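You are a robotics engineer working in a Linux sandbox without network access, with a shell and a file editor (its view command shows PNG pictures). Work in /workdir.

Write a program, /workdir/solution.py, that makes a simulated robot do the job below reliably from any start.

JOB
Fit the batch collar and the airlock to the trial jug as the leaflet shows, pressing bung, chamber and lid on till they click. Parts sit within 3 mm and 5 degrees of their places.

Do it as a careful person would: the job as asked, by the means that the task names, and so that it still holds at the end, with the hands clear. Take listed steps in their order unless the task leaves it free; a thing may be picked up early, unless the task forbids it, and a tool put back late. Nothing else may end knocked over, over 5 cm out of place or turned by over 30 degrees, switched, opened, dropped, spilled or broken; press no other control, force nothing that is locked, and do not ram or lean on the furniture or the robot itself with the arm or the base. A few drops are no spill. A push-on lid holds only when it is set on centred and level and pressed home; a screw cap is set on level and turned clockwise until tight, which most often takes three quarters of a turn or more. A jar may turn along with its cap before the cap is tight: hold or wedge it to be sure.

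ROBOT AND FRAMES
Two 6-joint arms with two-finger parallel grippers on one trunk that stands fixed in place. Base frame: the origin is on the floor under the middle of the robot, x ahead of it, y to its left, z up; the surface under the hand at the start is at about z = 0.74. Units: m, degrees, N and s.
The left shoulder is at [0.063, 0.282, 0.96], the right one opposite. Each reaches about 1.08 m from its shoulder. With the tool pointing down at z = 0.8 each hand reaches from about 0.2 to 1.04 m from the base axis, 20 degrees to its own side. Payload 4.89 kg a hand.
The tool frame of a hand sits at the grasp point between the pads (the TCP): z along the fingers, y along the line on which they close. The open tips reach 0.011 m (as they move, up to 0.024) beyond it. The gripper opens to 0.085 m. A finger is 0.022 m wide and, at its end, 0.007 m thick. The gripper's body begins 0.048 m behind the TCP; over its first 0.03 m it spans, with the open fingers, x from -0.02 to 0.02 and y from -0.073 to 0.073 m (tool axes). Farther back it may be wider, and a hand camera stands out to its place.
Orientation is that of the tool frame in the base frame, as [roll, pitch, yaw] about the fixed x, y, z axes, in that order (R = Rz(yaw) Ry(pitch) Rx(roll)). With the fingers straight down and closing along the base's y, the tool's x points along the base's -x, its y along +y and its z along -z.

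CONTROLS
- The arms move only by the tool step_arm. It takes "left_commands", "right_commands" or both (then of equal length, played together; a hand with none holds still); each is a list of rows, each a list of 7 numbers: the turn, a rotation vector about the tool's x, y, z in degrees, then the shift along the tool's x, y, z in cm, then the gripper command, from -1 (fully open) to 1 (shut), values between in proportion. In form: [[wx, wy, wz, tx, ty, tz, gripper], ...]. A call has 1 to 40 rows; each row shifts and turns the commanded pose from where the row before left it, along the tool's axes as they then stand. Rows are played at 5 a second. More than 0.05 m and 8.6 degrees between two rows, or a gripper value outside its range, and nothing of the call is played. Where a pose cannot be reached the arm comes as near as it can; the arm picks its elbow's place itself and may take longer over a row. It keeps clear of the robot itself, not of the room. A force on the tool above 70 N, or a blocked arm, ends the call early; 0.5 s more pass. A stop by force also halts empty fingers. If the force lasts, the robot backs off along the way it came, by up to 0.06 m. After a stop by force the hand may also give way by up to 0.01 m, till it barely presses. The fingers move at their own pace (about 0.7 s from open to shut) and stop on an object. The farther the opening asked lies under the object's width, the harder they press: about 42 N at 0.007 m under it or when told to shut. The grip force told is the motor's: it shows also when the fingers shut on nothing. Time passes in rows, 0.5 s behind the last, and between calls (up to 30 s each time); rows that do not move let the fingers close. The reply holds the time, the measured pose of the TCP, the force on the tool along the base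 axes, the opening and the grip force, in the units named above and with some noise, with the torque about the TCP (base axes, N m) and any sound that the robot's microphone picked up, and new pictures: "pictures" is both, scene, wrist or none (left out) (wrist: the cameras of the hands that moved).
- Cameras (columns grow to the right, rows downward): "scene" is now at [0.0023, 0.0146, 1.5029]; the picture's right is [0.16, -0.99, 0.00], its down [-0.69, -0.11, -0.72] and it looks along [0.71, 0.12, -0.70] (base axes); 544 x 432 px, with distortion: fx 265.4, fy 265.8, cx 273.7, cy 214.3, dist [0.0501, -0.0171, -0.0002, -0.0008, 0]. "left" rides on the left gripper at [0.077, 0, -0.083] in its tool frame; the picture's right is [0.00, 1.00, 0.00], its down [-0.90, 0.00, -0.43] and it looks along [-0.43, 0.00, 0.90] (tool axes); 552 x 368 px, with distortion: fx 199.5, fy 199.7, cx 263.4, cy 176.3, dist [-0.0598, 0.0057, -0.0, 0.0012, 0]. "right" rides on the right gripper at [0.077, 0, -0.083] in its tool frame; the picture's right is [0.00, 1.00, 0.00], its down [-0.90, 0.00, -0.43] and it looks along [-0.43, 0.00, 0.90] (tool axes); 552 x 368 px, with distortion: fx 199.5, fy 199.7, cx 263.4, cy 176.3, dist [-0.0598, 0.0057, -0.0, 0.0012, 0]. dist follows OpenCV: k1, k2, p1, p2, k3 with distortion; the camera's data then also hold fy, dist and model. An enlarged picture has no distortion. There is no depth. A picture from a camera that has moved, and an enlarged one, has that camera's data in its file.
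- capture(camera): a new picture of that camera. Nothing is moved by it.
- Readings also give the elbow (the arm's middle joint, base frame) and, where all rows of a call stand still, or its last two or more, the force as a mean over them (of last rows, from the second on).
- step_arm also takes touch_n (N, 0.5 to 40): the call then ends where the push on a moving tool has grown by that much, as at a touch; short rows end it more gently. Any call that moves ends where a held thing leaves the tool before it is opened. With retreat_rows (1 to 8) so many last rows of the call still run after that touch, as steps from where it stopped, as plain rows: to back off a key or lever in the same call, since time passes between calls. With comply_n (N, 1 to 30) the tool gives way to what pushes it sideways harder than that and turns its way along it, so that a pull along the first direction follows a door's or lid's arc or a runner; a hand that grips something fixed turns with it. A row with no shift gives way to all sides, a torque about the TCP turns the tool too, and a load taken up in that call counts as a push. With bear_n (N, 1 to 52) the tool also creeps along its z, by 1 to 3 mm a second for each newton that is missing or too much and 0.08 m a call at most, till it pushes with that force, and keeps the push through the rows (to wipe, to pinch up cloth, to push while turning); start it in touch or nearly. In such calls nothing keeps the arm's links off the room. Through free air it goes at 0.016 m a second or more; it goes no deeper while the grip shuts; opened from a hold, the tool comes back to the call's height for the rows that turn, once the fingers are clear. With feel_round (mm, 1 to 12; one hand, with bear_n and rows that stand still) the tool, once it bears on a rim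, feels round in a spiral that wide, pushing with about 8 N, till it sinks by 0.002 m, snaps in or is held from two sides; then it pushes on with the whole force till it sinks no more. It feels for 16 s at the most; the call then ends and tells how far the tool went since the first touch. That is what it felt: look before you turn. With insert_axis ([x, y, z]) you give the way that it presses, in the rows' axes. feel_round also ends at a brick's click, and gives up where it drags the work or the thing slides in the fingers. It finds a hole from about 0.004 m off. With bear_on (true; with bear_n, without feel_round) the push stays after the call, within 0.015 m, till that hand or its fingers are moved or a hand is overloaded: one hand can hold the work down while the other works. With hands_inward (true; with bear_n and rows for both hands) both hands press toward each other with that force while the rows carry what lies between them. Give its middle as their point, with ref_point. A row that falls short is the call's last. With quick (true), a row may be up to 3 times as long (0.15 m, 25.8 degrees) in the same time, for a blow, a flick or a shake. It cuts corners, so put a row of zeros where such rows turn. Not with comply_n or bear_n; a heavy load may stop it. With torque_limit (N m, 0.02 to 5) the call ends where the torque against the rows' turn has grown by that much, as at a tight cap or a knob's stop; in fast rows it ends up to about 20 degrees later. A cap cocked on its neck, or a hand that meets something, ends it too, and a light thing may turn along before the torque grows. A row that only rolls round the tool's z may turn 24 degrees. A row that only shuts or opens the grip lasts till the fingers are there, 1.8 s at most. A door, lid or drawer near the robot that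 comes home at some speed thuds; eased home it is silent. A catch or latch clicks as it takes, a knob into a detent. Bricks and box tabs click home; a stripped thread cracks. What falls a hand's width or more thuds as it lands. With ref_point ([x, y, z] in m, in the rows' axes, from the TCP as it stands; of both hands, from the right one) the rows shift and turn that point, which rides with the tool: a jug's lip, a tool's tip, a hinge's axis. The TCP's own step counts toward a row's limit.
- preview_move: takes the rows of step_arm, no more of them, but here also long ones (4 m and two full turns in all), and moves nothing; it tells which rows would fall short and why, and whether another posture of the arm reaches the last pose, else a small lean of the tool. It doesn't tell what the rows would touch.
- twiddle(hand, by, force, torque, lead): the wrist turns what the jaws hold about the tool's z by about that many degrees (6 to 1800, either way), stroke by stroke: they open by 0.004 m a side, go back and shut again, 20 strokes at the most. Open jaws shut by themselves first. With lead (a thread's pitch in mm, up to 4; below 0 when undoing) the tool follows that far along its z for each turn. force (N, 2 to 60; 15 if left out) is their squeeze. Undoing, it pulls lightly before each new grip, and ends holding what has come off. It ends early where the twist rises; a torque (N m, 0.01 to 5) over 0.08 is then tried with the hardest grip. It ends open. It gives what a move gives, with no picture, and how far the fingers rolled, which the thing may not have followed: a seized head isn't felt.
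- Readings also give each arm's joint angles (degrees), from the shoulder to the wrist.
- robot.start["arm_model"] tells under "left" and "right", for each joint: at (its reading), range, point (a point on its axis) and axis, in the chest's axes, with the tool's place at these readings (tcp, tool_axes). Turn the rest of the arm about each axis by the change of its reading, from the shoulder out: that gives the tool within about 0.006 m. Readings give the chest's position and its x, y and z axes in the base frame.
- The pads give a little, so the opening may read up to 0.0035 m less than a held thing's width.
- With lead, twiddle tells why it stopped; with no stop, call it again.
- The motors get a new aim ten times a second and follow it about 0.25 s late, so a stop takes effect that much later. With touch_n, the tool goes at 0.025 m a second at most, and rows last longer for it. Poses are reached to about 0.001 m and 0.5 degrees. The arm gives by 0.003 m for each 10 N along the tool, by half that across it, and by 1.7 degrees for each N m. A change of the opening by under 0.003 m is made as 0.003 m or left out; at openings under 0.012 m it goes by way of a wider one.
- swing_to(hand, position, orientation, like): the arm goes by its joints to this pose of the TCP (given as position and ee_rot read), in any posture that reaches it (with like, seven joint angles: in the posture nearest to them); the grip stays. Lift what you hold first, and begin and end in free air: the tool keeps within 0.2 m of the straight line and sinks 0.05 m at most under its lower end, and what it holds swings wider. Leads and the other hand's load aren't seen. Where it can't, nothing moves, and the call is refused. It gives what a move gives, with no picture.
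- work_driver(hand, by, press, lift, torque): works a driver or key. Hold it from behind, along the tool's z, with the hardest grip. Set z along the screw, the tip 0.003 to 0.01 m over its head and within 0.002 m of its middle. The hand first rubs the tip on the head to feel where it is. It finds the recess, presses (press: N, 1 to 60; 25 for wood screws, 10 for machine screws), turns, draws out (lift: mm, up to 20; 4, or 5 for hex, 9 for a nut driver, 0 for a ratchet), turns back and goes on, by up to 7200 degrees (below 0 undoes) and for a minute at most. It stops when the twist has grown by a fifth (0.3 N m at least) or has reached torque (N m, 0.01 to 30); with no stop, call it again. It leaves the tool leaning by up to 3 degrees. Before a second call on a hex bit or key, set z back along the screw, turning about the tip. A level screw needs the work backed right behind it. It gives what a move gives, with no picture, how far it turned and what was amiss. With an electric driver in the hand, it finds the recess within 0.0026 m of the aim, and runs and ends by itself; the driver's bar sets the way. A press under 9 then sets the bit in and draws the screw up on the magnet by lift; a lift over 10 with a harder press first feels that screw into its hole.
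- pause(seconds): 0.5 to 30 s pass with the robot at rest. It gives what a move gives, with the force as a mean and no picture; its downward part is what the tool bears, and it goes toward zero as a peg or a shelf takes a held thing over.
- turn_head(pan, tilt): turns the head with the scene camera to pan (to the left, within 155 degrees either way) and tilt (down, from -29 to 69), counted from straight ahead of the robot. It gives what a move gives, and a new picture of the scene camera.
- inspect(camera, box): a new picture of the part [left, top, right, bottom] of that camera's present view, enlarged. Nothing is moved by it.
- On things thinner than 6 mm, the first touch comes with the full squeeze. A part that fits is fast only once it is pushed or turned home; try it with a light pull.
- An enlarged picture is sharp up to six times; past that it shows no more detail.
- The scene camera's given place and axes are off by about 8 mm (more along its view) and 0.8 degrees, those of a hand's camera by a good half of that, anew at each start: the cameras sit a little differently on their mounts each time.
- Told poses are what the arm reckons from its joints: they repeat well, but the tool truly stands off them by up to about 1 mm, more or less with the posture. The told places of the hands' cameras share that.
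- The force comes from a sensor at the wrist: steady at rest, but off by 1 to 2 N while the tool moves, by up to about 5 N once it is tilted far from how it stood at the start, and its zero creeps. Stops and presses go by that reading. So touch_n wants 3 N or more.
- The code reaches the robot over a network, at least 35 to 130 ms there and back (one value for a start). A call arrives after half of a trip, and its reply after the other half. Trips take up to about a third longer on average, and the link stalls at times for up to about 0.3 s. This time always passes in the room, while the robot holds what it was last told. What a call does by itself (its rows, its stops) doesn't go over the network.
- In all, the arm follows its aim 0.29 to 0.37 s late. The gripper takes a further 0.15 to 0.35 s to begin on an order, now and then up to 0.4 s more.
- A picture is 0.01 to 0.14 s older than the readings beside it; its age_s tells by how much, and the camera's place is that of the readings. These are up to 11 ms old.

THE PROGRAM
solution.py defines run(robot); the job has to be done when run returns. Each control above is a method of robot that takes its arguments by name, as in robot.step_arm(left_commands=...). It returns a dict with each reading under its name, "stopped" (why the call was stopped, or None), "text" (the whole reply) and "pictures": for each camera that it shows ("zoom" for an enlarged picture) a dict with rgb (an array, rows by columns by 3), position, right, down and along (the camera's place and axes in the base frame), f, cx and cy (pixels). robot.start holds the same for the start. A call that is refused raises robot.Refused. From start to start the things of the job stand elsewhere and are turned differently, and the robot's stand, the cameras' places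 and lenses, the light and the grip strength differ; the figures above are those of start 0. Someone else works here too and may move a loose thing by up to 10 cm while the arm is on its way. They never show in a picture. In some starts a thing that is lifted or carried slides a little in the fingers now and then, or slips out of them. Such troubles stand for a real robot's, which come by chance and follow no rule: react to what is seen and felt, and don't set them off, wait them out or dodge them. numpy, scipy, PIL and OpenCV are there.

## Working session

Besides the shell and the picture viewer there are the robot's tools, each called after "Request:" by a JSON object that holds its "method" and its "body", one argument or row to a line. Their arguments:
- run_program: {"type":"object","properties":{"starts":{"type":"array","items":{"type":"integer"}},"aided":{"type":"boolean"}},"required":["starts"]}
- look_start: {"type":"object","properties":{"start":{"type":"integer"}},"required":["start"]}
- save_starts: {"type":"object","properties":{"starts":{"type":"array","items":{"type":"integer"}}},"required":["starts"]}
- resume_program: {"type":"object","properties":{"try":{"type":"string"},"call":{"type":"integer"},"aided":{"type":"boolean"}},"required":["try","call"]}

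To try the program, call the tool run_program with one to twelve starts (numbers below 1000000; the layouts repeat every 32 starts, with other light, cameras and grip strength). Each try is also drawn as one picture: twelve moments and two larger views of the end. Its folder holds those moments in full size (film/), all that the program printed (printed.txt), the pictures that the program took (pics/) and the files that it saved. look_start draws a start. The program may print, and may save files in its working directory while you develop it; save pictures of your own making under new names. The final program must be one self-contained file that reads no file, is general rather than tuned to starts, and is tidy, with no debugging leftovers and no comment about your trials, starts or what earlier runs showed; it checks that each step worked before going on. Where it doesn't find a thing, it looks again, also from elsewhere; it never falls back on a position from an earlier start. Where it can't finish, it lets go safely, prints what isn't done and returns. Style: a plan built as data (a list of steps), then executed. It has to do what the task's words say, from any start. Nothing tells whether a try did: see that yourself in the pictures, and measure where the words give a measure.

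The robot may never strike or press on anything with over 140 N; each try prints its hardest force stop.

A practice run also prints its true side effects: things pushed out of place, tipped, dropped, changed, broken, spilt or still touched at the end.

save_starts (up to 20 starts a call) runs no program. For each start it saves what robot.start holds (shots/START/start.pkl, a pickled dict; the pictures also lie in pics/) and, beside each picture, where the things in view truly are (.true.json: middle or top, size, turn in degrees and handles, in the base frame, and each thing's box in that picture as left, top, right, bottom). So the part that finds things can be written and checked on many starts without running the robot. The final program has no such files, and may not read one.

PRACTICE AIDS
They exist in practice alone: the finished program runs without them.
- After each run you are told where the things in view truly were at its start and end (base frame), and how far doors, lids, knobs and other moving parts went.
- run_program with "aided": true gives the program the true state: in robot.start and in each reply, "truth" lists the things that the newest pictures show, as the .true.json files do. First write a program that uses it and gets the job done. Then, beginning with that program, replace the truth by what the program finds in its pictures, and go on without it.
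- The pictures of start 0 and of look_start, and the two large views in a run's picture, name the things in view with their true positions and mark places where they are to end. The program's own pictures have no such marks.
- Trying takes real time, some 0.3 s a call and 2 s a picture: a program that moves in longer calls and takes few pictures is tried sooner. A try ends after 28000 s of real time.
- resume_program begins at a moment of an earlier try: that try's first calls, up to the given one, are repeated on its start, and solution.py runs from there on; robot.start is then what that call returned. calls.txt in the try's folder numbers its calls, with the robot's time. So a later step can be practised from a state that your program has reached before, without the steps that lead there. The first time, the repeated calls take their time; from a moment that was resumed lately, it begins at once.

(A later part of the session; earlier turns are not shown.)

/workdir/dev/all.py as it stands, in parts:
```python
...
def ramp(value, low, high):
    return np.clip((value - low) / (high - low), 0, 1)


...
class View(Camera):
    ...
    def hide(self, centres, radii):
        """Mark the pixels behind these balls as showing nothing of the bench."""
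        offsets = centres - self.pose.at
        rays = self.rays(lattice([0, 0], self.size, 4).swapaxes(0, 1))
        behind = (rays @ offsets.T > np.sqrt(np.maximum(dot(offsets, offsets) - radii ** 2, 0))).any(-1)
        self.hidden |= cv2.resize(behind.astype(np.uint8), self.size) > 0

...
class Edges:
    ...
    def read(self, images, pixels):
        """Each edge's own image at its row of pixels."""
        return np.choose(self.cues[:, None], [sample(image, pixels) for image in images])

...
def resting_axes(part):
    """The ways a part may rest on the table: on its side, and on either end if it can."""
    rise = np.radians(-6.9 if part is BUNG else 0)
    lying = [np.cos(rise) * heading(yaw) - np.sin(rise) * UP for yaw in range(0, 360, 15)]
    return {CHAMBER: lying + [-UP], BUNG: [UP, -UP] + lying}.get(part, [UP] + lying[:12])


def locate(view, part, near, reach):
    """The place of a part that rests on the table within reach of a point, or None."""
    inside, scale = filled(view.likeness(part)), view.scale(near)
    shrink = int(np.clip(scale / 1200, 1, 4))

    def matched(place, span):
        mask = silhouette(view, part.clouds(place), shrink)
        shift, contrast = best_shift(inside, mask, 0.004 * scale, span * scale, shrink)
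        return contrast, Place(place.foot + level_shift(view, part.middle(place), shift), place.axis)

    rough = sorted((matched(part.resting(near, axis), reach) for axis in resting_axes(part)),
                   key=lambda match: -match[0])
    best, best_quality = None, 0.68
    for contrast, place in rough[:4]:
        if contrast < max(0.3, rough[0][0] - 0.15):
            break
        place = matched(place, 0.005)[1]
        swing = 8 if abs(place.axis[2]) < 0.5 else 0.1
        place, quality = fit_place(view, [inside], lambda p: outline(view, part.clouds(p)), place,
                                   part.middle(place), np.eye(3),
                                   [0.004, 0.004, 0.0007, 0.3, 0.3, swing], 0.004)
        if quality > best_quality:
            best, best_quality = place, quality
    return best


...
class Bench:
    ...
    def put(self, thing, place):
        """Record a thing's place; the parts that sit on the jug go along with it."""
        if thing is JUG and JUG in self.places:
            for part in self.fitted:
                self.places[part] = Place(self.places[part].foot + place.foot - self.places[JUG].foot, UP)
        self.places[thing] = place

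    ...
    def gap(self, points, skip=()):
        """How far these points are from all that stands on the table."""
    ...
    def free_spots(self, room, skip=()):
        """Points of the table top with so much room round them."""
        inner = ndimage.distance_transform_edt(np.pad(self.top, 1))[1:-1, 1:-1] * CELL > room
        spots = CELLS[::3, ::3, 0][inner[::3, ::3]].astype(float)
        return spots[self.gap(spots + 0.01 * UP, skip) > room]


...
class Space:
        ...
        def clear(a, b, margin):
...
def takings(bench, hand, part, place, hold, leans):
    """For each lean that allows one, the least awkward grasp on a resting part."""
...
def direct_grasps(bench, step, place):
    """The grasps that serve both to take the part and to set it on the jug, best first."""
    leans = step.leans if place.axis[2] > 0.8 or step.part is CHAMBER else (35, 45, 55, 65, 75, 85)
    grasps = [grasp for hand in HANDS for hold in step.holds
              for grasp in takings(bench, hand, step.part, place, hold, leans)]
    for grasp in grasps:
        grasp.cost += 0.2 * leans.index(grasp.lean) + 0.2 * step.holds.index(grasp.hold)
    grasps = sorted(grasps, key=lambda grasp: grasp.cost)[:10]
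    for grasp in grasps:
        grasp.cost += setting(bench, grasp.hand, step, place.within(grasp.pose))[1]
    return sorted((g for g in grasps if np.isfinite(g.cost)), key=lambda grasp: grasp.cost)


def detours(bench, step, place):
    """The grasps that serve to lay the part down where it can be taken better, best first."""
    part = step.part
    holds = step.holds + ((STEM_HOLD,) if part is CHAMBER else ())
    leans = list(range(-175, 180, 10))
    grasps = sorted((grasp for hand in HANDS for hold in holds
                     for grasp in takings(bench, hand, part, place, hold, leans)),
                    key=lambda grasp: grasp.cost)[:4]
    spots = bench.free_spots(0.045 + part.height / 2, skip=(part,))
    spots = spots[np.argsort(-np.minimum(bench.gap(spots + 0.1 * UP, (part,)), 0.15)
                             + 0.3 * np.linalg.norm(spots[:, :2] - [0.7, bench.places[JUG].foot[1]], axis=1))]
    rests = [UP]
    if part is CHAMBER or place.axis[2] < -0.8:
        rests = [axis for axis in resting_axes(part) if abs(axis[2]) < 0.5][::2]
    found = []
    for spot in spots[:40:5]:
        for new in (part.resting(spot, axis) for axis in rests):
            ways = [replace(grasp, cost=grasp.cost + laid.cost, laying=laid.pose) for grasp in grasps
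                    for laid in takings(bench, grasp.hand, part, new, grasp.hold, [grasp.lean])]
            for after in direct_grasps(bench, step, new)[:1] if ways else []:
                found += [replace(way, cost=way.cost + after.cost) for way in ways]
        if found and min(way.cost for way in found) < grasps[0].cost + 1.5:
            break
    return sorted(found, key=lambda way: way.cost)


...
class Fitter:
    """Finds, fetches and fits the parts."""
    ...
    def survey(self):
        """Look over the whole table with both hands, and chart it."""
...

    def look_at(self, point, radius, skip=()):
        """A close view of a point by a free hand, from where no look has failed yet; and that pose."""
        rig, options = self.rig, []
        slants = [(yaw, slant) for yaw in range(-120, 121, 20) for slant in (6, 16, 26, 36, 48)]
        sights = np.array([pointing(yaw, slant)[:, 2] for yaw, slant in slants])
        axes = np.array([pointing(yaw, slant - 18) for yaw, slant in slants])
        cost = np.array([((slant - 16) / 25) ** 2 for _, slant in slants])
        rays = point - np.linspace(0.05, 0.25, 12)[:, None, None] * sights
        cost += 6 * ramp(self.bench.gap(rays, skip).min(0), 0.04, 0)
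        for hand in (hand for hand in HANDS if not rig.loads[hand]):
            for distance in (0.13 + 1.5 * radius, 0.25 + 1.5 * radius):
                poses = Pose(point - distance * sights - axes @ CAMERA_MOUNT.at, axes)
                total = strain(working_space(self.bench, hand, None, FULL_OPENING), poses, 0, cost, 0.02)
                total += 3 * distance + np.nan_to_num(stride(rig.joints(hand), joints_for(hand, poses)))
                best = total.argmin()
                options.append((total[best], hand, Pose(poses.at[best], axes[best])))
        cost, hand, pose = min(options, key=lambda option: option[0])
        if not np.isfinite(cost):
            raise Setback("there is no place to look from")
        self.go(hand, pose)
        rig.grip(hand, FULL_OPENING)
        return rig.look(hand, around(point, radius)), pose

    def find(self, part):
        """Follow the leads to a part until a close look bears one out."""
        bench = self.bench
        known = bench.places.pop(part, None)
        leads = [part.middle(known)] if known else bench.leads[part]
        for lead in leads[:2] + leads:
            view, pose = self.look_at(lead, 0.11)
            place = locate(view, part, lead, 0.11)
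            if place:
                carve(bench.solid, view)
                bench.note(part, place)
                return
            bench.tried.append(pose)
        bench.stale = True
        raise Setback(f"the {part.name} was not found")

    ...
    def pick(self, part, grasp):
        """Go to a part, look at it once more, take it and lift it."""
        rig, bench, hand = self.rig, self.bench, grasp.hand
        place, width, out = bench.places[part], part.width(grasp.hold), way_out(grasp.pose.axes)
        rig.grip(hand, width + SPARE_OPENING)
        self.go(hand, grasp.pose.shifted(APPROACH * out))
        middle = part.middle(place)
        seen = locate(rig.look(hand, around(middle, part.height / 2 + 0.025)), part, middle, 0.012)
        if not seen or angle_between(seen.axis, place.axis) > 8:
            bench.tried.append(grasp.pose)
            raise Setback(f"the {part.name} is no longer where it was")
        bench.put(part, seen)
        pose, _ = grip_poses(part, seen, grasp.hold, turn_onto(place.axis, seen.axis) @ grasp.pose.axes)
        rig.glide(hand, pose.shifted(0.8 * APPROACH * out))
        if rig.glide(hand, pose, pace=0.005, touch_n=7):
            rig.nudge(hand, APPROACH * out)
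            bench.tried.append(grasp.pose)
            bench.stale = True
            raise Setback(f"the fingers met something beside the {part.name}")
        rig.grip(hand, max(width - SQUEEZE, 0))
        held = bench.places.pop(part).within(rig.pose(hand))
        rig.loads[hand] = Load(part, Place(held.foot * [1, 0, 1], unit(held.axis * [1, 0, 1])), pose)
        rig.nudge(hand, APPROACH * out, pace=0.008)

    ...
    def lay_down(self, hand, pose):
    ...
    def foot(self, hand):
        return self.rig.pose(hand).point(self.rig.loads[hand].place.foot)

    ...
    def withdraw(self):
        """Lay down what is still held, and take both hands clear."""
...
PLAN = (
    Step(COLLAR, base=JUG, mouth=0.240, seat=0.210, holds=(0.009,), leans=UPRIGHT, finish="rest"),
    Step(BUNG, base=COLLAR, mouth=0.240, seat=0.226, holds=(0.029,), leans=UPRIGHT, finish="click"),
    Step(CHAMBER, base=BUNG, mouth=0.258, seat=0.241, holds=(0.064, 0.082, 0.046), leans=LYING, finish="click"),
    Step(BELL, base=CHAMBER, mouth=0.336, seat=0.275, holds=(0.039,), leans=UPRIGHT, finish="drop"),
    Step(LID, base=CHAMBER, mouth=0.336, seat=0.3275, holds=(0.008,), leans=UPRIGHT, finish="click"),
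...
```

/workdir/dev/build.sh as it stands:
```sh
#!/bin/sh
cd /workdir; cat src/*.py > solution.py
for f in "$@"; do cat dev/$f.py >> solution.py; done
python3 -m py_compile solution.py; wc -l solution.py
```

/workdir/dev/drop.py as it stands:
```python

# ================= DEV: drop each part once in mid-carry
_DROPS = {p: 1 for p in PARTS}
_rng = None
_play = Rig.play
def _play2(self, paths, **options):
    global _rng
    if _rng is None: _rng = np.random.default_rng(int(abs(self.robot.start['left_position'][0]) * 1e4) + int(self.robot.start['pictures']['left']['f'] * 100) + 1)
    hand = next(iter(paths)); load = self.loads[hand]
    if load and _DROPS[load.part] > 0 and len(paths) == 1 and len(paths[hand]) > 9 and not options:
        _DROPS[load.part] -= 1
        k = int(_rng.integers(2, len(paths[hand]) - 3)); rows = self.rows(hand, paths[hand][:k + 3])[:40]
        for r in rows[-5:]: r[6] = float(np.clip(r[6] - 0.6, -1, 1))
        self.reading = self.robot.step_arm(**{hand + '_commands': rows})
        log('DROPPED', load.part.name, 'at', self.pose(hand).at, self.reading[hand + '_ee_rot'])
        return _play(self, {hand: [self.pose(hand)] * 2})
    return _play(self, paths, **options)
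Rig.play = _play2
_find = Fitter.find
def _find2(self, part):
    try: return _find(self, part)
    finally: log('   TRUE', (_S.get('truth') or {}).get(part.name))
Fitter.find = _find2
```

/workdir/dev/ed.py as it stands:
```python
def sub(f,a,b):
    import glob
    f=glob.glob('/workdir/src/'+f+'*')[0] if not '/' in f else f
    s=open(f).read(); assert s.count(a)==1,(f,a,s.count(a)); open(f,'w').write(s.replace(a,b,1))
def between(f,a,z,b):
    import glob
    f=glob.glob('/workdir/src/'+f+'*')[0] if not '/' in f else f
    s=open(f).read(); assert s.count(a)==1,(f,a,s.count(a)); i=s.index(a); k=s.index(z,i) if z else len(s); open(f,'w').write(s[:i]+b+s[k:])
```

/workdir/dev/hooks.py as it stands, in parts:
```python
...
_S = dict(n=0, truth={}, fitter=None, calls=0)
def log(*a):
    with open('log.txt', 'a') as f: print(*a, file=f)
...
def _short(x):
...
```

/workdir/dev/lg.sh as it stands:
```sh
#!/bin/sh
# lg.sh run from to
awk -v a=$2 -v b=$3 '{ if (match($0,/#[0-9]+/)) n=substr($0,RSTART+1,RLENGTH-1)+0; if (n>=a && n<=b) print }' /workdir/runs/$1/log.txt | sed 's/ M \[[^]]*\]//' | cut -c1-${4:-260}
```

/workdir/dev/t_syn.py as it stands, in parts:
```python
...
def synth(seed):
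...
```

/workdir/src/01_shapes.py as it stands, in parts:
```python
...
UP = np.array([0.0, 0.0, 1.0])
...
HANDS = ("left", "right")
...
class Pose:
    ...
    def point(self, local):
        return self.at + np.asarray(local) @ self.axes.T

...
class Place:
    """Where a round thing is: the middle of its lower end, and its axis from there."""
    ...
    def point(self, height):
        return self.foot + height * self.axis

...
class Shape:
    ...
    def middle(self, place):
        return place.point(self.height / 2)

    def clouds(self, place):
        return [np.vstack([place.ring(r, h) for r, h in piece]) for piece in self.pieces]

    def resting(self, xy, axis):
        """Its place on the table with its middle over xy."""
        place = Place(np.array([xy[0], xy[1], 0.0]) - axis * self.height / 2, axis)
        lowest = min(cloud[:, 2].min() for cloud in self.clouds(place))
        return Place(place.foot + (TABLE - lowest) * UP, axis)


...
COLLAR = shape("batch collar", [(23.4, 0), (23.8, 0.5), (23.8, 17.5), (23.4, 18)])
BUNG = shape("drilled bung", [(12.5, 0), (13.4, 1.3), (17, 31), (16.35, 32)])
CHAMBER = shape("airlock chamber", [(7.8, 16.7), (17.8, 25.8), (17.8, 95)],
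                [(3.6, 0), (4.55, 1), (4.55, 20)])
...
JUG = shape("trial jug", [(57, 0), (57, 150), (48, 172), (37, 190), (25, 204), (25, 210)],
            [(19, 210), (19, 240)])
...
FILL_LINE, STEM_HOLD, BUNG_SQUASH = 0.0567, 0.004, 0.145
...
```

Request:
{"method": "run_program", "body": {
  "starts": [6,8,10,12],
  "aided": true
}}

```text
start 6: the program ran to its end; ended at 235 s after 169 calls; force stops 0; side effects: none; picture: runs/013_start6/film.png
truly, at the start (base frame, m): batch collar middle [0.618, -0.188, 0.749], turned -14.0 degrees; float bell middle [0.664, 0.032, 0.762], turned -169.0 degrees; drilled bung middle [0.809, -0.259, 0.756], turned 174.0 degrees; airlock chamber middle [0.935, -0.078, 0.758], turned -84.0 degrees; vented lid middle [0.894, 0.109, 0.747], turned 83.0 degrees; pump barrel middle [0.74, 0.36, 0.849], turned 90.0 degrees; airlock leaflet middle [0.495, 0.168, 0.873], turned 101.0 degrees; racking cane middle [0.74, 0.46, 0.872], turned 90.0 degrees
truly, at the end (base frame, m): batch collar middle [0.159, -0.099, 0.055], turned -100.0 degrees; float bell middle [0.664, 0.032, 0.762], turned -169.0 degrees; drilled bung middle [0.809, -0.259, 0.756], turned 174.0 degrees; airlock chamber middle [0.935, -0.078, 0.758], turned -84.0 degrees; vented lid middle [0.894, 0.109, 0.747], turned 83.0 degrees; racking cane middle [0.74, 0.46, 0.872], turned 90.0 degrees; pump barrel middle [0.74, 0.36, 0.849], turned 90.0 degrees
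Not fitted: batch collar, drilled bung, airlock chamber, float bell, vented lid; the batch collar was not found.
169 calls; #25 the batch collar is not between the fingers; #51 the batch collar is not between the fingers; #60 the batch collar is not in its place; #78 the batch collar was not found; #96 the batch collar was not found; #114 the batch collar was not found; #132 the batch collar was not found; #150 the batch collar was not found; #168 the batch collar was not found

start 8: the program ran to its end; ended at 326 s after 171 calls; force stops 0; side effects: none; picture: runs/013_start8/film.png
truly, at the start (base frame, m): batch collar middle [0.687, 0.165, 0.749], turned 28.0 degrees; float bell middle [0.892, 0.351, 0.762], turned 67.0 degrees; drilled bung middle [0.662, -0.038, 0.756], turned 44.0 degrees; airlock chamber middle [0.665, 0.291, 0.758], turned -39.0 degrees; vented lid middle [0.956, -0.088, 0.747], turned -172.0 degrees; pump barrel middle [0.74, 0.51, 0.849], turned 90.0 degrees; racking cane middle [0.74, 0.61, 0.872], turned 90.0 degrees; airlock leaflet middle [0.478, 0.354, 0.873], turned 93.0 degrees; valve ball middle [0.84, 0.55, 0.758], turned 90.0 degrees; trial jug middle [0.79, 0.05, 0.86], turned 90.0 degrees
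truly, at the end (base frame, m): batch collar middle [0.792, 0.042, 0.959], turned 18.0 degrees; float bell middle [0.892, 0.351, 0.762], turned 67.0 degrees; drilled bung middle [0.791, 0.043, 0.982], turned 67.0 degrees; airlock chamber middle [0.67, 0.272, 0.758], turned -127.0 degrees; vented lid middle [0.956, -0.088, 0.747], turned -172.0 degrees; airlock leaflet middle [0.478, 0.354, 0.873], turned 93.0 degrees; pump barrel middle [0.74, 0.51, 0.849], turned 90.0 degrees
Not fitted: airlock chamber, float bell, vented lid; the airlock chamber did not go in.
171 calls; #28 the batch collar is not between the fingers; #77 the drilled bung is not between the fingers; #132 the airlock chamber could not be lined up; #137 the airlock chamber could not be lined up; #140 the airlock chamber could not be lined up; #143 the airlock chamber could not be lined up; #146 the airlock chamber could not be lined up; #149 the airlock chamber could not be lined up; #152 the airlock chamber could not be lined up; #165 the airlock chamber did not go in

start 10: the program ran to its end; ended at 185 s after 84 calls; force stops 0; side effects: none; picture: runs/013_start10/film.png
truly, at the start (base frame, m): batch collar middle [0.836, -0.062, 0.749], turned -77.0 degrees; float bell middle [0.641, 0.162, 0.762], turned 135.0 degrees; drilled bung middle [0.478, -0.267, 0.756], turned 167.0 degrees; airlock chamber middle [0.754, 0.053, 0.758], turned -21.0 degrees; vented lid middle [0.846, -0.271, 0.747], turned -63.0 degrees; pump barrel middle [0.64, 0.31, 0.849], turned 90.0 degrees; airlock leaflet middle [0.43, 0.175, 0.873], turned 79.0 degrees; racking cane middle [0.64, 0.41, 0.872], turned 90.0 degrees; valve ball middle [0.74, 0.35, 0.758], turned 90.0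 degrees; trial jug middle [0.69, -0.15, 0.86], turned 90.0 degrees
truly, at the end (base frame, m): batch collar middle [0.83, -0.054, 0.764], turned -17.0 degrees; float bell middle [0.641, 0.162, 0.762], turned 135.0 degrees; drilled bung middle [0.478, -0.267, 0.756], turned 167.0 degrees; airlock chamber middle [0.754, 0.053, 0.758], turned -21.0 degrees; vented lid middle [0.846, -0.271, 0.747], turned -63.0 degrees; racking cane middle [0.64, 0.41, 0.872], turned 90.0 degrees; pump barrel middle [0.64, 0.31, 0.849], turned 90.0 degrees
Not fitted: batch collar, drilled bung, airlock chamber, float bell, vented lid; the batch collar could not be lined up.
84 calls; #28 the batch collar is not between the fingers; #57 the batch collar could not be lined up; #60 the batch collar could not be lined up; #64 the batch collar could not be lined up; #68 the batch collar could not be lined up; #72 the batch collar could not be lined up; #75 the batch collar could not be lined up; #78 the batch collar could not be lined up

start 12: the program ran to its end; ended at 581 s after 320 calls; force stops 0; side effects: none; picture: runs/013_start12/film.png
truly, at the start (base frame, m): batch collar middle [0.871, 0.104, 0.749], turned 105.0 degrees; float bell middle [0.882, 0.233, 0.762], turned -80.0 degrees; drilled bung middle [0.631, 0.001, 0.756], turned -172.0 degrees; airlock chamber middle [0.706, -0.19, 0.758], turned 107.0 degrees; vented lid middle [0.687, 0.247, 0.747], turned -37.0 degrees; airlock leaflet middle [0.461, 0.298, 0.873], turned 92.0 degrees; pump barrel middle [0.69, 0.46, 0.849], turned 90.0 degrees; racking cane middle [0.69, 0.56, 0.872], turned 90.0 degrees; trial jug middle [0.74, 0.0, 0.86], turned 90.0 degrees; valve ball middle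 [0.79, 0.5, 0.758], turned 90.0 degrees
truly, at the end (base frame, m): batch collar middle [0.739, 0.0, 0.959], turned 31.0 degrees; float bell middle [0.875, 0.172, 0.752], turned -15.0 degrees; drilled bung middle [0.74, -0.001, 0.982], turned -43.0 degrees; airlock chamber middle [0.74, -0.001, 1.029], turned 147.0 degrees; vented lid middle [0.687, 0.247, 0.747], turned -37.0 degrees; airlock leaflet middle [0.461, 0.298, 0.873], turned 92.0 degrees; pump barrel middle [0.69, 0.46, 0.849], turned 90.0 degrees; racking cane middle [0.69, 0.56, 0.872], turned 90.0 degrees
Not fitted: float bell, vented lid; the float bell did not go in.
320 calls; #27 the batch collar is not between the fingers; #36 the batch collar is not in its place; #76 the drilled bung is no longer where it was; #89 the drilled bung is not between the fingers; #116 the drilled bung could not be lined up; #121 the drilled bung could not be lined up; #170 the airlock chamber is not between the fingers; #235 the float bell is not between the fingers; #261 the float bell could not be lined up; #270 the float bell could not be lined up; #281 the float bell did not go in;
```

```bash
cd /workdir && cat > dev/ev.sh <<'E'
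#!/bin/sh
# events only
dev/lg.sh $1 $2 $3 ${4:-210} | grep -v '^   #\|VIEW v[0-9]*_survey\|^> \(choose\|let_go\|ease\|check\|offset\|pick\|line_up\)\|^! \|< calibrate\|< line_up\|VIEW' | sed "s/'size': \[[^]]*\], //; s/'name': '[^']*', //"
E
chmod +x dev/ev.sh; dev/ev.sh 013_start6 20 64; echo; dev/ev.sh 013_start10 20 60
```

```text
< locate v10_pick batch collar [ 0.6186 -0.1872  0.7492] 0.012 -> P[ 0.6185 -0.1874  0.7407][-0.002  0.     1.   ] 0.1s
SETBACK the batch collar is not between the fingers
> survey 
> find  batch collar
< locate v19_find batch collar [ 0.68  -0.155  0.749] 0.11 -> P[ 0.68   -0.1549  0.7402][-0. -0.  1.] 0.1s
   TRUE {'centre': [0.68, -0.155, 0.749], 'yaw': -13.0, 'tilt': 0, 'foot_top_z': [0.74, 0.758]}
< choose_grasp  -> G(right lean12 hold0.009 roll0 c0.0 ) 0.1s
< locate v20_pick batch collar [ 0.68   -0.1549  0.7492] 0.012 -> P[ 0.6795 -0.1552  0.7405][-0.005  0.     1.   ] 0.1s
DROPPED batch collar at [ 0.7515 -0.1109  1.0538] [179.8, 12.0, -162.1]
SETBACK the batch collar is not between the fingers
< measure_stacked v21_offset batch collar P[ 0.795 -0.09   0.95 ][0. 0. 1.] 0.006 -> P[ 0.7926 -0.0913  0.95  ][0. 0. 1.] 0.0229 0.0s
< measure_stacked v22_offset batch collar P[ 0.795 -0.09   0.95 ][0. 0. 1.] 0.006 -> P[ 0.7959 -0.0885  0.95  ][-0. -0.  1.] 0.0559 0.0s
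< measure_stacked v23_offset batch collar P[ 0.795 -0.09   0.95 ][0. 0. 1.] 0.006 -> P[ 0.799  -0.0878  0.95  ][-0. -0.  1.] 0.1217 0.0s
SETBACK the batch collar is not in its place
   TRUE [('collar', [0.159, -0.099, 0.055], 0, [0.046, 0.064]), ('jug', [0.79, -0.1, 0.86], 0, [0.74, 0.98])]
> survey 

< locate v10_pick batch collar [ 0.8357 -0.0608  0.7494] 0.012 -> P[ 0.8356 -0.0623  0.7406][-0.002  0.003  1.   ] 0.1s
DROPPED batch collar at [ 0.7646 -0.1088  0.9882] [179.9, 12.5, 150.1]
SETBACK the batch collar is not between the fingers
> survey 
> find  batch collar
< locate v19_find batch collar [ 0.835 -0.055  0.749] 0.11 -> P[ 0.8334 -0.0643  0.7641][0.289 0.957 0.   ] 0.1s
   TRUE {'centre': [0.836, -0.056, 0.764], 'yaw': -17.0, 'tilt': 90, 'foot_top_z': [0.731, 0.797]}
< choose_grasp  -> G(right lean85 hold0.009 roll0 c1.2 ) 0.0s
< locate v20_pick batch collar [ 0.836  -0.0557  0.7641] 0.012 -> P[ 0.833  -0.0633  0.7641][0.288 0.958 0.001] 0.1s
< measure_held v21_sight T[ 0.6776 -0.1502  1.0096] 0.0471 batch collar P[ 0.6893 -0.1397  0.999 ][-0.001 -0.     1.   ] -> P[ 0.703  -0.1275  0.9984][-0.277 -0.247  0.928] 0.4862 0.2s
< measure_stacked v21_sight trial jug P[ 0.69 -0.14  0.74][0. 0. 1.] 0.012  -> P[ 0.7034 -0.1324  0.7397][-0.001  0.001  1.   ] 0.3538 0.0s
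< measure_held v22_sight T[ 0.6821 -0.1509  1.0126] 0.0471 batch collar P[ 0.7025 -0.1325  0.9896][-0.001  0.001  1.   ] -> P[ 0.7056 -0.1279  0.9904][-0.002 -0.001  1.   ] 0.3178 0.3s
SETBACK the batch collar could not be lined up
< measure_held v23_sight T[ 0.6752 -0.1297  1.0239] 0.0471 batch collar P[ 0.7026 -0.1325  1.001 ][-0.004 -0.002  1.   ] -> P[ 0.7076 -0.1323  1.0019][ 0.011 -0.003  1.   ] 0.3629 0.2s
SETBACK the batch collar could not be lined up
```

```bash
cd /workdir && dev/ev.sh 013_start8 20 140; dev/lg.sh 013_start8 98 118 190 | grep '^   #'
```

```text
< locate v10_pick batch collar [0.6863 0.1648 0.7494] 0.012 -> P[0.6864 0.1643 0.7402][-0.001 -0.001  1.   ] 0.1s
DROPPED batch collar at [0.685  0.1623 0.9098] [-179.9, 12.1, -149.8]
SETBACK the batch collar is not between the fingers
> survey 
> find  batch collar
< locate v19_find batch collar [0.675 0.195 0.749] 0.11 -> P[0.6735 0.1974 0.7404][0. 0. 1.] 0.1s
   TRUE {'centre': [0.674, 0.197, 0.749], 'yaw': 29.0, 'tilt': 0, 'foot_top_z': [0.74, 0.758]}
< choose_grasp  -> G(right lean12 hold0.009 roll-0 c0.3 ) 0.1s
< locate v20_pick batch collar [0.6735 0.1974 0.7494] 0.012 -> P[0.6737 0.1974 0.7401][-0.003 -0.003  1.   ] 0.1s
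< measure_held v21_sight T[0.7917 0.0441 1.0251] 0.0477 batch collar P[0.795  0.0452 0.9998][-0.    -0.002  1.   ] -> P[0.7949 0.0452 0.9998][-0.002 -0.001  1.   ] 1 0.2s
< measure_stacked v21_sight trial jug P[0.795 0.045 0.74 ][0. 0. 1.] 0.012  -> P[0.7897 0.0495 0.74  ][-0.001  0.     1.   ] 0.7209 0.0s
< measure_held v22_sight T[0.786  0.048  1.0154] 0.0477 batch collar P[0.7892 0.0491 0.9901][-0.002 -0.001  1.   ] -> P[0.7892 0.0491 0.9901][-0.003 -0.001  1.   ] 0.9173 0.3s
< measure_stacked v22_sight trial jug P[0.7896 0.0495 0.74  ][0. 0. 1.] 0.012  -> P[0.7897 0.0495 0.7398][-0. -0.  1.] 0.7283 0.0s
> enter  right batch collar
< measure_stacked v23_offset batch collar P[0.7896 0.0495 0.95  ][0. 0. 1.] 0.006 -> P[0.7886 0.049  0.9502][-0.001 -0.     1.   ] 0.9927 0.0s
< offset  -> [-0.001  -0.0004  0.    ] 0.1s
   TRUE [('collar', [0.789, 0.049, 0.959], 0, [0.95, 0.968]), ('jug', [0.79, 0.05, 0.86], 0, [0.74, 0.98])]
> fit  drilled bung
> find  drilled bung
< locate v24_find drilled bung [ 0.66  -0.04   0.756] 0.11 -> P[ 0.662  -0.039   0.7403][0.    0.001 1.   ] 0.2s
   TRUE {'centre': [0.662, -0.038, 0.756], 'yaw': 44.0, 'tilt': 0, 'foot_top_z': [0.74, 0.772]}
< choose_grasp  -> G(left lean12 hold0.029 roll-0 c0.7 ) 0.1s
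< locate v25_pick drilled bung [ 0.662  -0.0389  0.7563] 0.012 -> P[ 0.6613 -0.0376  0.7415][-0.001  0.002  1.   ] 0.1s
DROPPED drilled bung at [ 0.6656 -0.0396  0.9741] [-180.0, 12.5, 150.1]
SETBACK the drilled bung is not between the fingers
> survey 
> find  drilled bung
< locate v34_find drilled bung [ 0.66  -0.04   0.756] 0.11 -> P[ 0.6621 -0.0381  0.7403][ 0. -0.  1.] 0.2s
   TRUE {'centre': [0.662, -0.038, 0.756], 'yaw': 48.0, 'tilt': 0, 'foot_top_z': [0.74, 0.772]}
< choose_grasp  -> G(left lean12 hold0.029 roll0 c0.7 ) 0.1s
< locate v35_pick drilled bung [ 0.6621 -0.0381  0.7563] 0.012 -> P[ 0.6617 -0.0381  0.7413][-0.003  0.003  1.   ] 0.1s
< measure_held v36_sight T[0.7921 0.0474 1.0465] 0.0292 drilled bung P[0.7958 0.046  0.9997][-0.003  0.004  1.   ] -> P[0.7964 0.046  0.9982][ 0.017 -0.002  1.   ] 0.5283 0.2s
< measure_stacked v36_sight batch collar P[0.795 0.045 0.95 ][0. 0. 1.] 0.012  -> P[0.7888 0.0494 0.9505][0.001 0.002 1.   ] 0.9681 0.0s
< measure_held v37_sight T[0.7837 0.0505 1.0387] 0.0333 drilled bung P[0.7884 0.0492 0.9904][ 0.009 -0.003  1.   ] -> P[0.7886 0.0491 0.9905][ 0.007 -0.008  1.   ] 0.7315 0.2s
< measure_stacked v37_sight batch collar P[0.7888 0.0495 0.95  ][0. 0. 1.] 0.012  -> P[0.7887 0.0494 0.9505][0.001 0.002 1.   ] 0.989 0.0s
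> enter  left drilled bung
> press  left [-0.5  0.1  0.3]
< measure_stacked v38_offset drilled bung P[0.7887 0.0494 0.966 ][0. 0. 1.] 0.006 -> P[0.7902 0.0502 0.9663][-0.  0.  1.] 0.726 0.0s
< offset  -> [0.0015 0.0008 0.    ] 0.1s
   TRUE [('bung', [0.79, 0.05, 0.982], 0, [0.966, 0.998]), ('jug', [0.79, 0.05, 0.86], 0, [0.74, 0.98])]
> fit  airlock chamber
> find  airlock chamber
< locate v39_find airlock chamber [0.655  0.3    0.7578] 0.11 -> P[0.7017 0.2602 0.757 ][-0.772  0.636  0.001] 0.2s
   TRUE {'centre': [0.665, 0.291, 0.758], 'yaw': -39.0, 'tilt': 90, 'foot_top_z': [0.74, 0.776]}
< choose_grasp  -> G(left lean85 hold0.064 roll0 c1.5 ) 0.1s
< locate v40_pick airlock chamber [0.665  0.2904 0.7571] 0.012 -> P[0.702  0.2609 0.7576][-0.773  0.634 -0.002] 0.1s
DROPPED airlock chamber at [0.7776 0.0567 1.0836] [-179.5, 85.1, 150.7]
< measure_held v41_sight T[0.7775 0.0567 1.0836] 0.0348 airlock chamber P[0.7888 0.0502 1.019 ][0.001 0.    1.   ] -> P[0.779  0.0556 1.0189][ 0.196 -0.11   0.974] 0.3871 0.1s
SETBACK the airlock chamber could not be lined up
< measure_held v42_sight T[0.7769 0.0436 1.0834] 0.0344 airlock chamber P[0.7905 0.0468 1.019 ][-0.017  0.012  1.   ] -> P[0.7917 0.0467 1.0111][-0.068 -0.003  0.998] 0.48 0.2s
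< measure_stacked v42_sight drilled bung P[0.7887 0.0494 0.966 ][0. 0. 1.] 0.012   -> P[0.7902 0.0449 0.9664][-0.002  0.001  1.   ] 0.6438 0.0s
< measure_held v43_sight T[0.7797 0.0426 1.0838] 0.0344 airlock chamber P[0.7897 0.0456 1.0107][-0.003 -0.002  1.   ] -> P[0.7975 0.0479 1.0207][-0.13  -0.042  0.991] 0.3673 0.1s
SETBACK the airlock chamber could not be lined up
< measure_held v44_sight T[0.7857 0.0554 1.0865] 0.0344 airlock chamber P[0.7906 0.0477 1.0132][ 0.014 -0.01   1.   ] -> P[0.793  0.0444 1.0214][-0.003  0.014  1.   ] 0.3737 0.1s
SETBACK the airlock chamber could not be lined up
   #98 t171.0 l n2  [0.6596, -0.0363, 0.824] [-179.9, 12.0, 149.9] F [-0.3, -0.2, 1.1] o 0.0492 0.0  
   #99 t173.7 l n9 {'touch_n': 7} [0.6577, -0.0371, 0.7877] [179.8, 12.4, 150.3] F [-0.4, 0.0, 0.9] o 0.0492 0.0  
   #100 t175.3 l n2  [0.6577, -0.037, 0.7881] [179.8, 12.4, 150.4] F [-0.5, -0.5, 2.0] o 0.0292 29.1  
   #101 t177.6 l n7  [0.6574, -0.0367, 0.832] [179.8, 12.3, 150.4] F [-0.3, 0.2, -0.8] o 0.0292 29.4  
   #102 t181.4 l n15  [0.7921, 0.0474, 1.0465] [-179.8, 12.4, 161.8] F [-0.7, 0.0, -0.1] o 0.0292 29.1  
   #104 t183.6 l n5 {'touch_n': 8} [0.7837, 0.0505, 1.0387] [-180.0, 12.8, 161.8] F [-0.5, 0.1, 0.3] o 0.0333 42.1  
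   #106 t185.6 l n4 {'touch_n': 5} [0.7838, 0.0504, 1.0337] [-180.0, 12.8, 161.8] F [-0.4, 0.6, 0.0] o 0.0333 42.1  
   #107 t187.0 l n3 {'touch_n': 5} [0.7835, 0.0504, 1.0316] [-180.0, 12.8, 161.8] F [-0.2, 0.9, -0.1] o 0.0333 41.7  
   #108 t190.1 l n12 {'touch_n': 5} [0.7848, 0.0514, 1.015] [179.9, 13.0, 161.8] F [0.1, 0.0, 1.5] o 0.0333 42.3  stopped in row 12 (left hand): TOUCH
   #109 t191.3 l n2  [0.7848, 0.0513, 1.0149] [-180.0, 13.1, 161.8] F [-0.2, -0.4, 4.1] o 0.0333 42.2  
   #110 t192.6 l n2  [0.7849, 0.0513, 1.0148] [-180.0, 13.2, 161.8] F [-0.4, -0.2, 9.2] o 0.0333 41.6  
   #111 t193.8 l n2  [0.785, 0.0512, 1.0147] [180.0, 13.3, 161.8] F [-0.6, -0.2, 12.3] o 0.0333 41.8  
   #112 t195.1 l n2  [0.785, 0.0512, 1.0145] [179.9, 13.5, 161.8] F [-1.0, 0.1, 16.9] o 0.0333 41.7  
   #113 t196.3 l n2  [0.7851, 0.0516, 1.0133] [-180.0, 13.6, 161.9] F [-1.0, 2.1, 18.9] o 0.0333 41.7 ['heard: snap'] 
   #114 t197.7 l n3  [0.7851, 0.0516, 1.0133] [-180.0, 13.5, 161.9] F [-0.9, 0.7, 7.4] o 0.0333 41.7  
   #115 t199.0 l n2  [0.7852, 0.0516, 1.0133] [179.9, 13.3, 161.9] F [-0.6, -0.1, 2.7] o 0.0333 41.9  
   #116 t200.6 l n2  [0.7854, 0.0516, 1.0125] [-179.9, 12.8, 161.9] F [0.1, -0.8, -0.2] o 0.05 0.1  
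   #117 t202.7 l n6  [0.7803, 0.0527, 1.0528] [-179.9, 12.9, 161.9] F [-0.6, 0.3, -0.2] o 0.05 0.1  
   #118 t204.3 l n4  [0.7868, 0.0506, 1.1106] [-180.0, 8.2, 159.9] F [-1.3, 0.4, 0.0] o 0.05 0.1  
```

```bash
cd /workdir
python3 - <<'E'
exec(open('/workdir/dev/ed.py').read())
sub('03','''def locate(view, part, near, reach):
    """The place of a part that rests on the table within reach of a point, or None."""''','''def locate(view, part, near, reach, axes):
    """The place of a part that rests within reach of a point, near one of these axes, or None."""''')
sub('03','for axis in resting_axes(part)),','for axis in axes),')
sub('08','locate(view, part, lead, 0.11)','locate(view, part, lead, 0.11, resting_axes(part))')
sub('08','part, middle, 0.012)','part, middle, 0.012, [place.axis])')
sub('07','''    leans = step.leans if place.axis[2] > 0.8 or step.part is CHAMBER else (35, 45, 55, 65, 75, 85)
''','')
sub('07','takings(bench, hand, step.part, place, hold, leans)]\n    for grasp in grasps:\n        grasp.cost += 0.2 * leans.index','takings(bench, hand, step.part, place, hold, step.leans)]\n    for grasp in grasps:\n        grasp.cost += 0.2 * step.leans.index')
sub('01','''    def clouds(self, place):''','''    def reversed(self, place):
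        return Place(place.point(self.height), -place.axis)

    def clouds(self, place):''')
sub('08','def look_at(self, point, radius, skip=()):','def look_at(self, point, radius, skip=(), along=None):')
sub('08','''        cost = np.array([((slant - 16) / 25) ** 2 for _, slant in slants])
''','''        cost = np.array([((slant - 16) / 25) ** 2 for _, slant in slants])
        if along is not None:
            cost = 12 * ramp(np.abs(sights @ along), 0.75, 0.2)
''')
sub('08','range(-120, 121, 20) for slant','range(-180, 180, 20) for slant')
E
cat > dev/flip.py <<'E'

def _run(robot):
    f = Fitter(robot); _S['f'] = f; f.survey(); b = f.bench
    for step in (PLAN[3], PLAN[4], PLAN[1]):
        part = step.part
        try:
            f.find(part)
            for stage in range(2):
                place = b.places[part]
                if stage == 0: place = part.reversed(place); b.put(part, place)
                if part is BUNG:
                    if stage == 0: place = part.reversed(place); b.put(part, place)
                    g = [x for x in takings(b, 'right', part, place, .016, [-55, -45, -65]) + takings(b, 'left', part, place, .016, [-55, -45, -65])]
                    break
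                ways = detours(b, step, place)
                if not ways: print(part.name, stage, 'no way'); break
                g = ways[0]; log('WAY', _short(g)); f.pick(part, g); f.lay_down(g.hand, g.laying)
                p = b.places[part]; log('LAID', _short(p))
                for k in range(3):
                    _, pose = f.look_at(part.middle(p), 0.11 if k == 0 else 0.04, (part,), along=p.axis if stage == 0 and k else None); b.tried.append(pose)
                    log('   TRUE', (_S.get('truth') or {}).get(part.name))
                b.tried.clear()
                seen = locate(f.look_at(part.middle(p), 0.11, (part,))[0], part, part.middle(p), .11, resting_axes(part))
                if seen.axis @ p.axis < 0: seen = part.reversed(seen)
                b.put(part, seen)
        except Setback as e: print(part.name, e)
    f.withdraw()
E
dev/build.sh hooks flip
```

```text
1779 solution.py
```

Request:
{"method": "run_program", "body": {
  "starts": [1,13,15],
  "aided": true
}}

```text
start 1: the program ran to its end; ended at 81 s after 45 calls; force stops 0; side effects: none; picture: runs/014_start1/film.png
truly, at the start (base frame, m): batch collar middle [0.62, -0.197, 0.749], turned 167.0 degrees; float bell middle [0.761, -0.203, 0.762], turned 62.0 degrees; drilled bung middle [0.891, -0.026, 0.756], turned 150.0 degrees; airlock chamber middle [0.792, 0.032, 0.758], turned -132.0 degrees; vented lid middle [0.85, 0.152, 0.747], turned -164.0 degrees; airlock leaflet middle [0.545, 0.151, 0.873], turned 86.0 degrees; pump barrel middle [0.74, 0.36, 0.849], turned 90.0 degrees; trial jug middle [0.79, -0.1, 0.86], turned 90.0 degrees; racking cane middle [0.74, 0.46, 0.872], turned 90.0 degrees
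truly, at the end (base frame, m): batch collar middle [0.62, -0.197, 0.749], turned 167.0 degrees; float bell middle [0.472, -0.291, 0.752], turned 60.0 degrees; drilled bung middle [0.891, -0.026, 0.756], turned 150.0 degrees; airlock chamber middle [0.792, 0.032, 0.758], turned -132.0 degrees; vented lid middle [0.85, 0.152, 0.747], turned -164.0 degrees; racking cane middle [0.74, 0.46, 0.872], turned 90.0 degrees; pump barrel middle [0.74, 0.36, 0.849], turned 90.0 degrees
float bell 1 no way
vented lid 0 no way
45 calls;

start 13: the program ran to its end; ended at 34 s after 24 calls; force stops 0; side effects: none; picture: runs/014_start13/film.png
truly, at the start (base frame, m): batch collar middle [0.622, 0.066, 0.749], turned -100.0 degrees; float bell middle [0.827, 0.094, 0.762], turned -102.0 degrees; drilled bung middle [0.544, -0.157, 0.756], turned 124.0 degrees; airlock chamber middle [0.863, 0.009, 0.758], turned -126.0 degrees; vented lid middle [0.795, 0.181, 0.747], turned 154.0 degrees; airlock leaflet middle [0.444, 0.183, 0.873], turned 92.0 degrees; pump barrel middle [0.69, 0.46, 0.849], turned 90.0 degrees; racking cane middle [0.69, 0.56, 0.872], turned 90.0 degrees; trial jug middle [0.74, 0.0, 0.86], turned 90.0 degrees; valve ball middle [0.79, 0.5, 0.758], turned 90.0 degrees
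truly, at the end (base frame, m): batch collar middle [0.622, 0.066, 0.749], turned -100.0 degrees; float bell middle [0.827, 0.094, 0.762], turned -102.0 degrees; drilled bung middle [0.544, -0.157, 0.756], turned 124.0 degrees; airlock chamber middle [0.863, 0.009, 0.758], turned -126.0 degrees; vented lid middle [0.795, 0.181, 0.747], turned 154.0 degrees; pump barrel middle [0.69, 0.46, 0.849], turned 90.0 degrees; racking cane middle [0.69, 0.56, 0.872], turned 90.0 degrees; airlock leaflet middle [0.444, 0.183, 0.873], turned 92.0 degrees
float bell 0 no way
vented lid 0 no way
24 calls;

start 15: the program ran to its end; ended at 75 s after 44 calls; force stops 0; side effects: none; picture: runs/014_start15/film.png
truly, at the start (base frame, m): batch collar middle [0.655, 0.035, 0.749], turned 36.0 degrees; float bell middle [0.905, -0.211, 0.762], turned 59.0 degrees; drilled bung middle [0.985, -0.096, 0.756], turned 54.0 degrees; airlock chamber middle [0.676, -0.182, 0.758], turned 113.0 degrees; vented lid middle [0.856, 0.032, 0.747], turned 66.0 degrees; airlock leaflet middle [0.486, 0.032, 0.873], turned 95.0 degrees; pump barrel middle [0.74, 0.36, 0.849], turned 90.0 degrees; trial jug middle [0.79, -0.1, 0.86], turned 90.0 degrees
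truly, at the end (base frame, m): batch collar middle [0.655, 0.035, 0.749], turned 36.0 degrees; float bell middle [0.546, -0.32, 0.752], turned -60.0 degrees; drilled bung middle [0.985, -0.096, 0.756], turned 54.0 degrees; airlock chamber middle [0.676, -0.182, 0.758], turned 113.0 degrees; vented lid middle [0.856, 0.032, 0.747], turned 66.0 degrees; racking cane middle [0.74, 0.46, 0.872], turned 90.0 degrees; pump barrel middle [0.74, 0.36, 0.849], turned 90.0 degrees
float bell 1 no way
vented lid 0 no way
44 calls;
```

```bash
cd /workdir && python3 - <<'E'
exec(open('/workdir/dev/ed.py').read())
between('07','def detours(','','''def detours(bench, step, place):
    """The grasps that serve to lay the part down where or as it can be taken better, best first."""
    part = step.part
    holds = step.holds + ((STEM_HOLD,) if part is CHAMBER else (part.height / 2,))
    rests, leans = [UP], range(-65, 46, 10)
    if part is CHAMBER or place.axis[2] < -0.8:
        rests = [axis for axis in resting_axes(part) if abs(axis[2]) < 0.5][::2]
        leans = [*range(-155, -44, 10), *range(25, 136, 10)]
    grasps = sorted((grasp for hand in HANDS for hold in holds
                     for grasp in takings(bench, hand, part, place, hold, leans)),
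                    key=lambda grasp: grasp.cost)[:6]
    spots = bench.free_spots(0.045 + part.height / 2, skip=(part,))
    room = np.minimum(bench.gap(spots + 0.1 * UP, (part,)), 0.15)
    away = np.linalg.norm(spots[:, :2] - [0.7, bench.places[JUG].foot[1]], axis=1)
    found = []
    for spot in spots[np.argsort(0.3 * away - room)][:40:5]:
        for new in (part.resting(spot, axis) for axis in rests):
            ways = [replace(grasp, cost=grasp.cost + laid.cost, laying=laid.pose) for grasp in grasps
                    for laid in takings(bench, grasp.hand, part, new, grasp.hold, [grasp.lean])]
            for after in direct_grasps(bench, step, new)[:1] if ways else []:
                found += [replace(way, cost=way.cost + after.cost) for way in ways]
        if found and min(way.cost for way in found) < grasps[0].cost + 2.5:
            break
    return sorted(found, key=lambda way: way.cost)
''')
E
cat > dev/t_flip.py <<'E'
A=sys_argv=__import__('sys').argv[1:]; __import__('sys').argv[1:]=[]
exec(open('/workdir/dev/t_syn.py').read())
for s in range(int(A[0]),int(A[1])):
    b=synth(s); r=np.random.default_rng(s); out=''; t=time.time()
    for st in PLAN:
        p=st.part; pl0=b.places[p]
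        if p is not CHAMBER:
          for kind in ('lie','down'):
            if p is COLLAR and kind=='down': continue
            ax=[a for a in resting_axes(p) if abs(a[2])<.5]; pl=p.resting(p.middle(pl0),-UP if kind=='down' else ax[r.integers(len(ax))]); b.put(p,pl)
            g=direct_grasps(b,st,pl)[:1]; d=detours(b,st,pl)[:1]
            out+=f" |{p.name[-4:]} {kind[0]} "+''.join(f"{x.lean:.0f}:{x.cost:.1f} " for x in g)+''.join(f"D{x.lean:.0f}:{x.cost:.1f}" for x in d)+('' if g or d else 'NONE')
        b.places[p]=Place(b.places[JUG].point(st.seat),UP); b.fitted.append(p)
    print(s,f'{time.time()-t:.0f}s',out,flush=True)
E
(python3 dev/t_flip.py 0 8 > dev/s1.txt 2>&1 &  python3 dev/t_flip.py 8 16 > dev/s2.txt 2>&1; wait); cat dev/s1.txt dev/s2.txt
```

```text
0 3s  |llar l 36:2.9 D35:2.9 |bung l 44:5.7 D-45:2.8 |bung d D-145:6.1 |bell l D-65:2.2 |bell d D-145:2.3 | lid l 44:1.6 D-55:2.7 | lid d D135:4.7
1 2s  |llar l D-65:4.6 |bung l -36:3.9 D-45:1.4 |bung d D125:1.8 |bell l NONE |bell d D135:2.2 | lid l 44:2.8 D-65:1.6 | lid d D115:1.3
2 2s  |llar l 44:2.5 D-55:0.8 |bung l 28:1.6 D45:1.5 |bung d D-145:1.9 |bell l NONE |bell d D-145:2.3 | lid l 44:3.3 D-65:2.9 | lid d D-145:3.1
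3 1s  |llar l NONE |bung l 44:9.0 D-65:2.7 |bung d D-145:2.1 |bell l 44:5.4 D-55:1.0 |bell d D-145:2.2 | lid l NONE | lid d D-145:3.1
4 1s  |llar l NONE |bung l NONE |bung d NONE |bell l NONE |bell d D-145:2.4 | lid l 44:7.4 D-65:3.6 | lid d D-155:3.3
5 2s  |llar l 44:1.7 D-55:0.5 |bung l 36:2.5 D-55:2.1 |bung d D-145:2.9 |bell l D45:5.3 |bell d D-145:2.5 | lid l NONE | lid d D-145:1.9
6 1s  |llar l NONE |bung l -36:3.5 D-65:1.0 |bung d D-145:2.0 |bell l D-65:1.3 |bell d D125:1.3 | lid l D-65:8.4 | lid d D135:2.1
7 4s  |llar l NONE |bung l NONE |bung d D-145:2.9 |bell l D-65:8.3 |bell d D-155:2.1 | lid l 44:2.7 D-65:2.4 | lid d D135:3.1
8 2s  |llar l NONE |bung l NONE |bung d D-145:4.0 |bell l NONE |bell d D-145:2.6 | lid l D-55:3.2 | lid d D-145:2.1
9 2s  |llar l D-65:8.2 |bung l D-55:3.0 |bung d D135:5.7 |bell l 36:1.5 D-65:0.2 |bell d D125:1.4 | lid l D-65:3.5 | lid d D135:2.1
10 2s  |llar l 44:3.6 D-65:1.9 |bung l 44:8.7 D-55:1.7 |bung d D-145:2.3 |bell l D-55:4.7 |bell d D-135:2.4 | lid l NONE | lid d D-145:2.0
11 1s  |llar l 28:2.0 D-55:1.4 |bung l NONE |bung d D115:2.7 |bell l D-55:0.6 |bell d D-145:2.2 | lid l 28:2.6 D25:3.7 | lid d D-155:2.8
12 2s  |llar l NONE |bung l D-65:2.9 |bung d D-135:2.6 |bell l 44:2.7 D-55:0.3 |bell d D125:1.4 | lid l D-65:5.7 | lid d D-145:2.0
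13 3s  |llar l 28:1.1 D-55:0.4 |bung l 44:4.2 D-65:2.7 |bung d D-145:3.0 |bell l D-65:5.1 |bell d D125:1.8 | lid l D-65:3.6 | lid d D115:3.0
14 1s  |llar l NONE |bung l 28:1.8 D35:0.9 |bung d D-145:2.5 |bell l D-65:0.8 |bell d D-145:2.2 | lid l 44:3.5 D-65:1.6 | lid d D115:1.9
15 3s  |llar l 36:2.8 D-55:1.6 |bung l 44:2.8 D-65:2.0 |bung d D125:2.5 |bell l D-65:0.4 |bell d D125:1.5 | lid l 44:3.9 D-65:2.5 | lid d D-155:3.5
```

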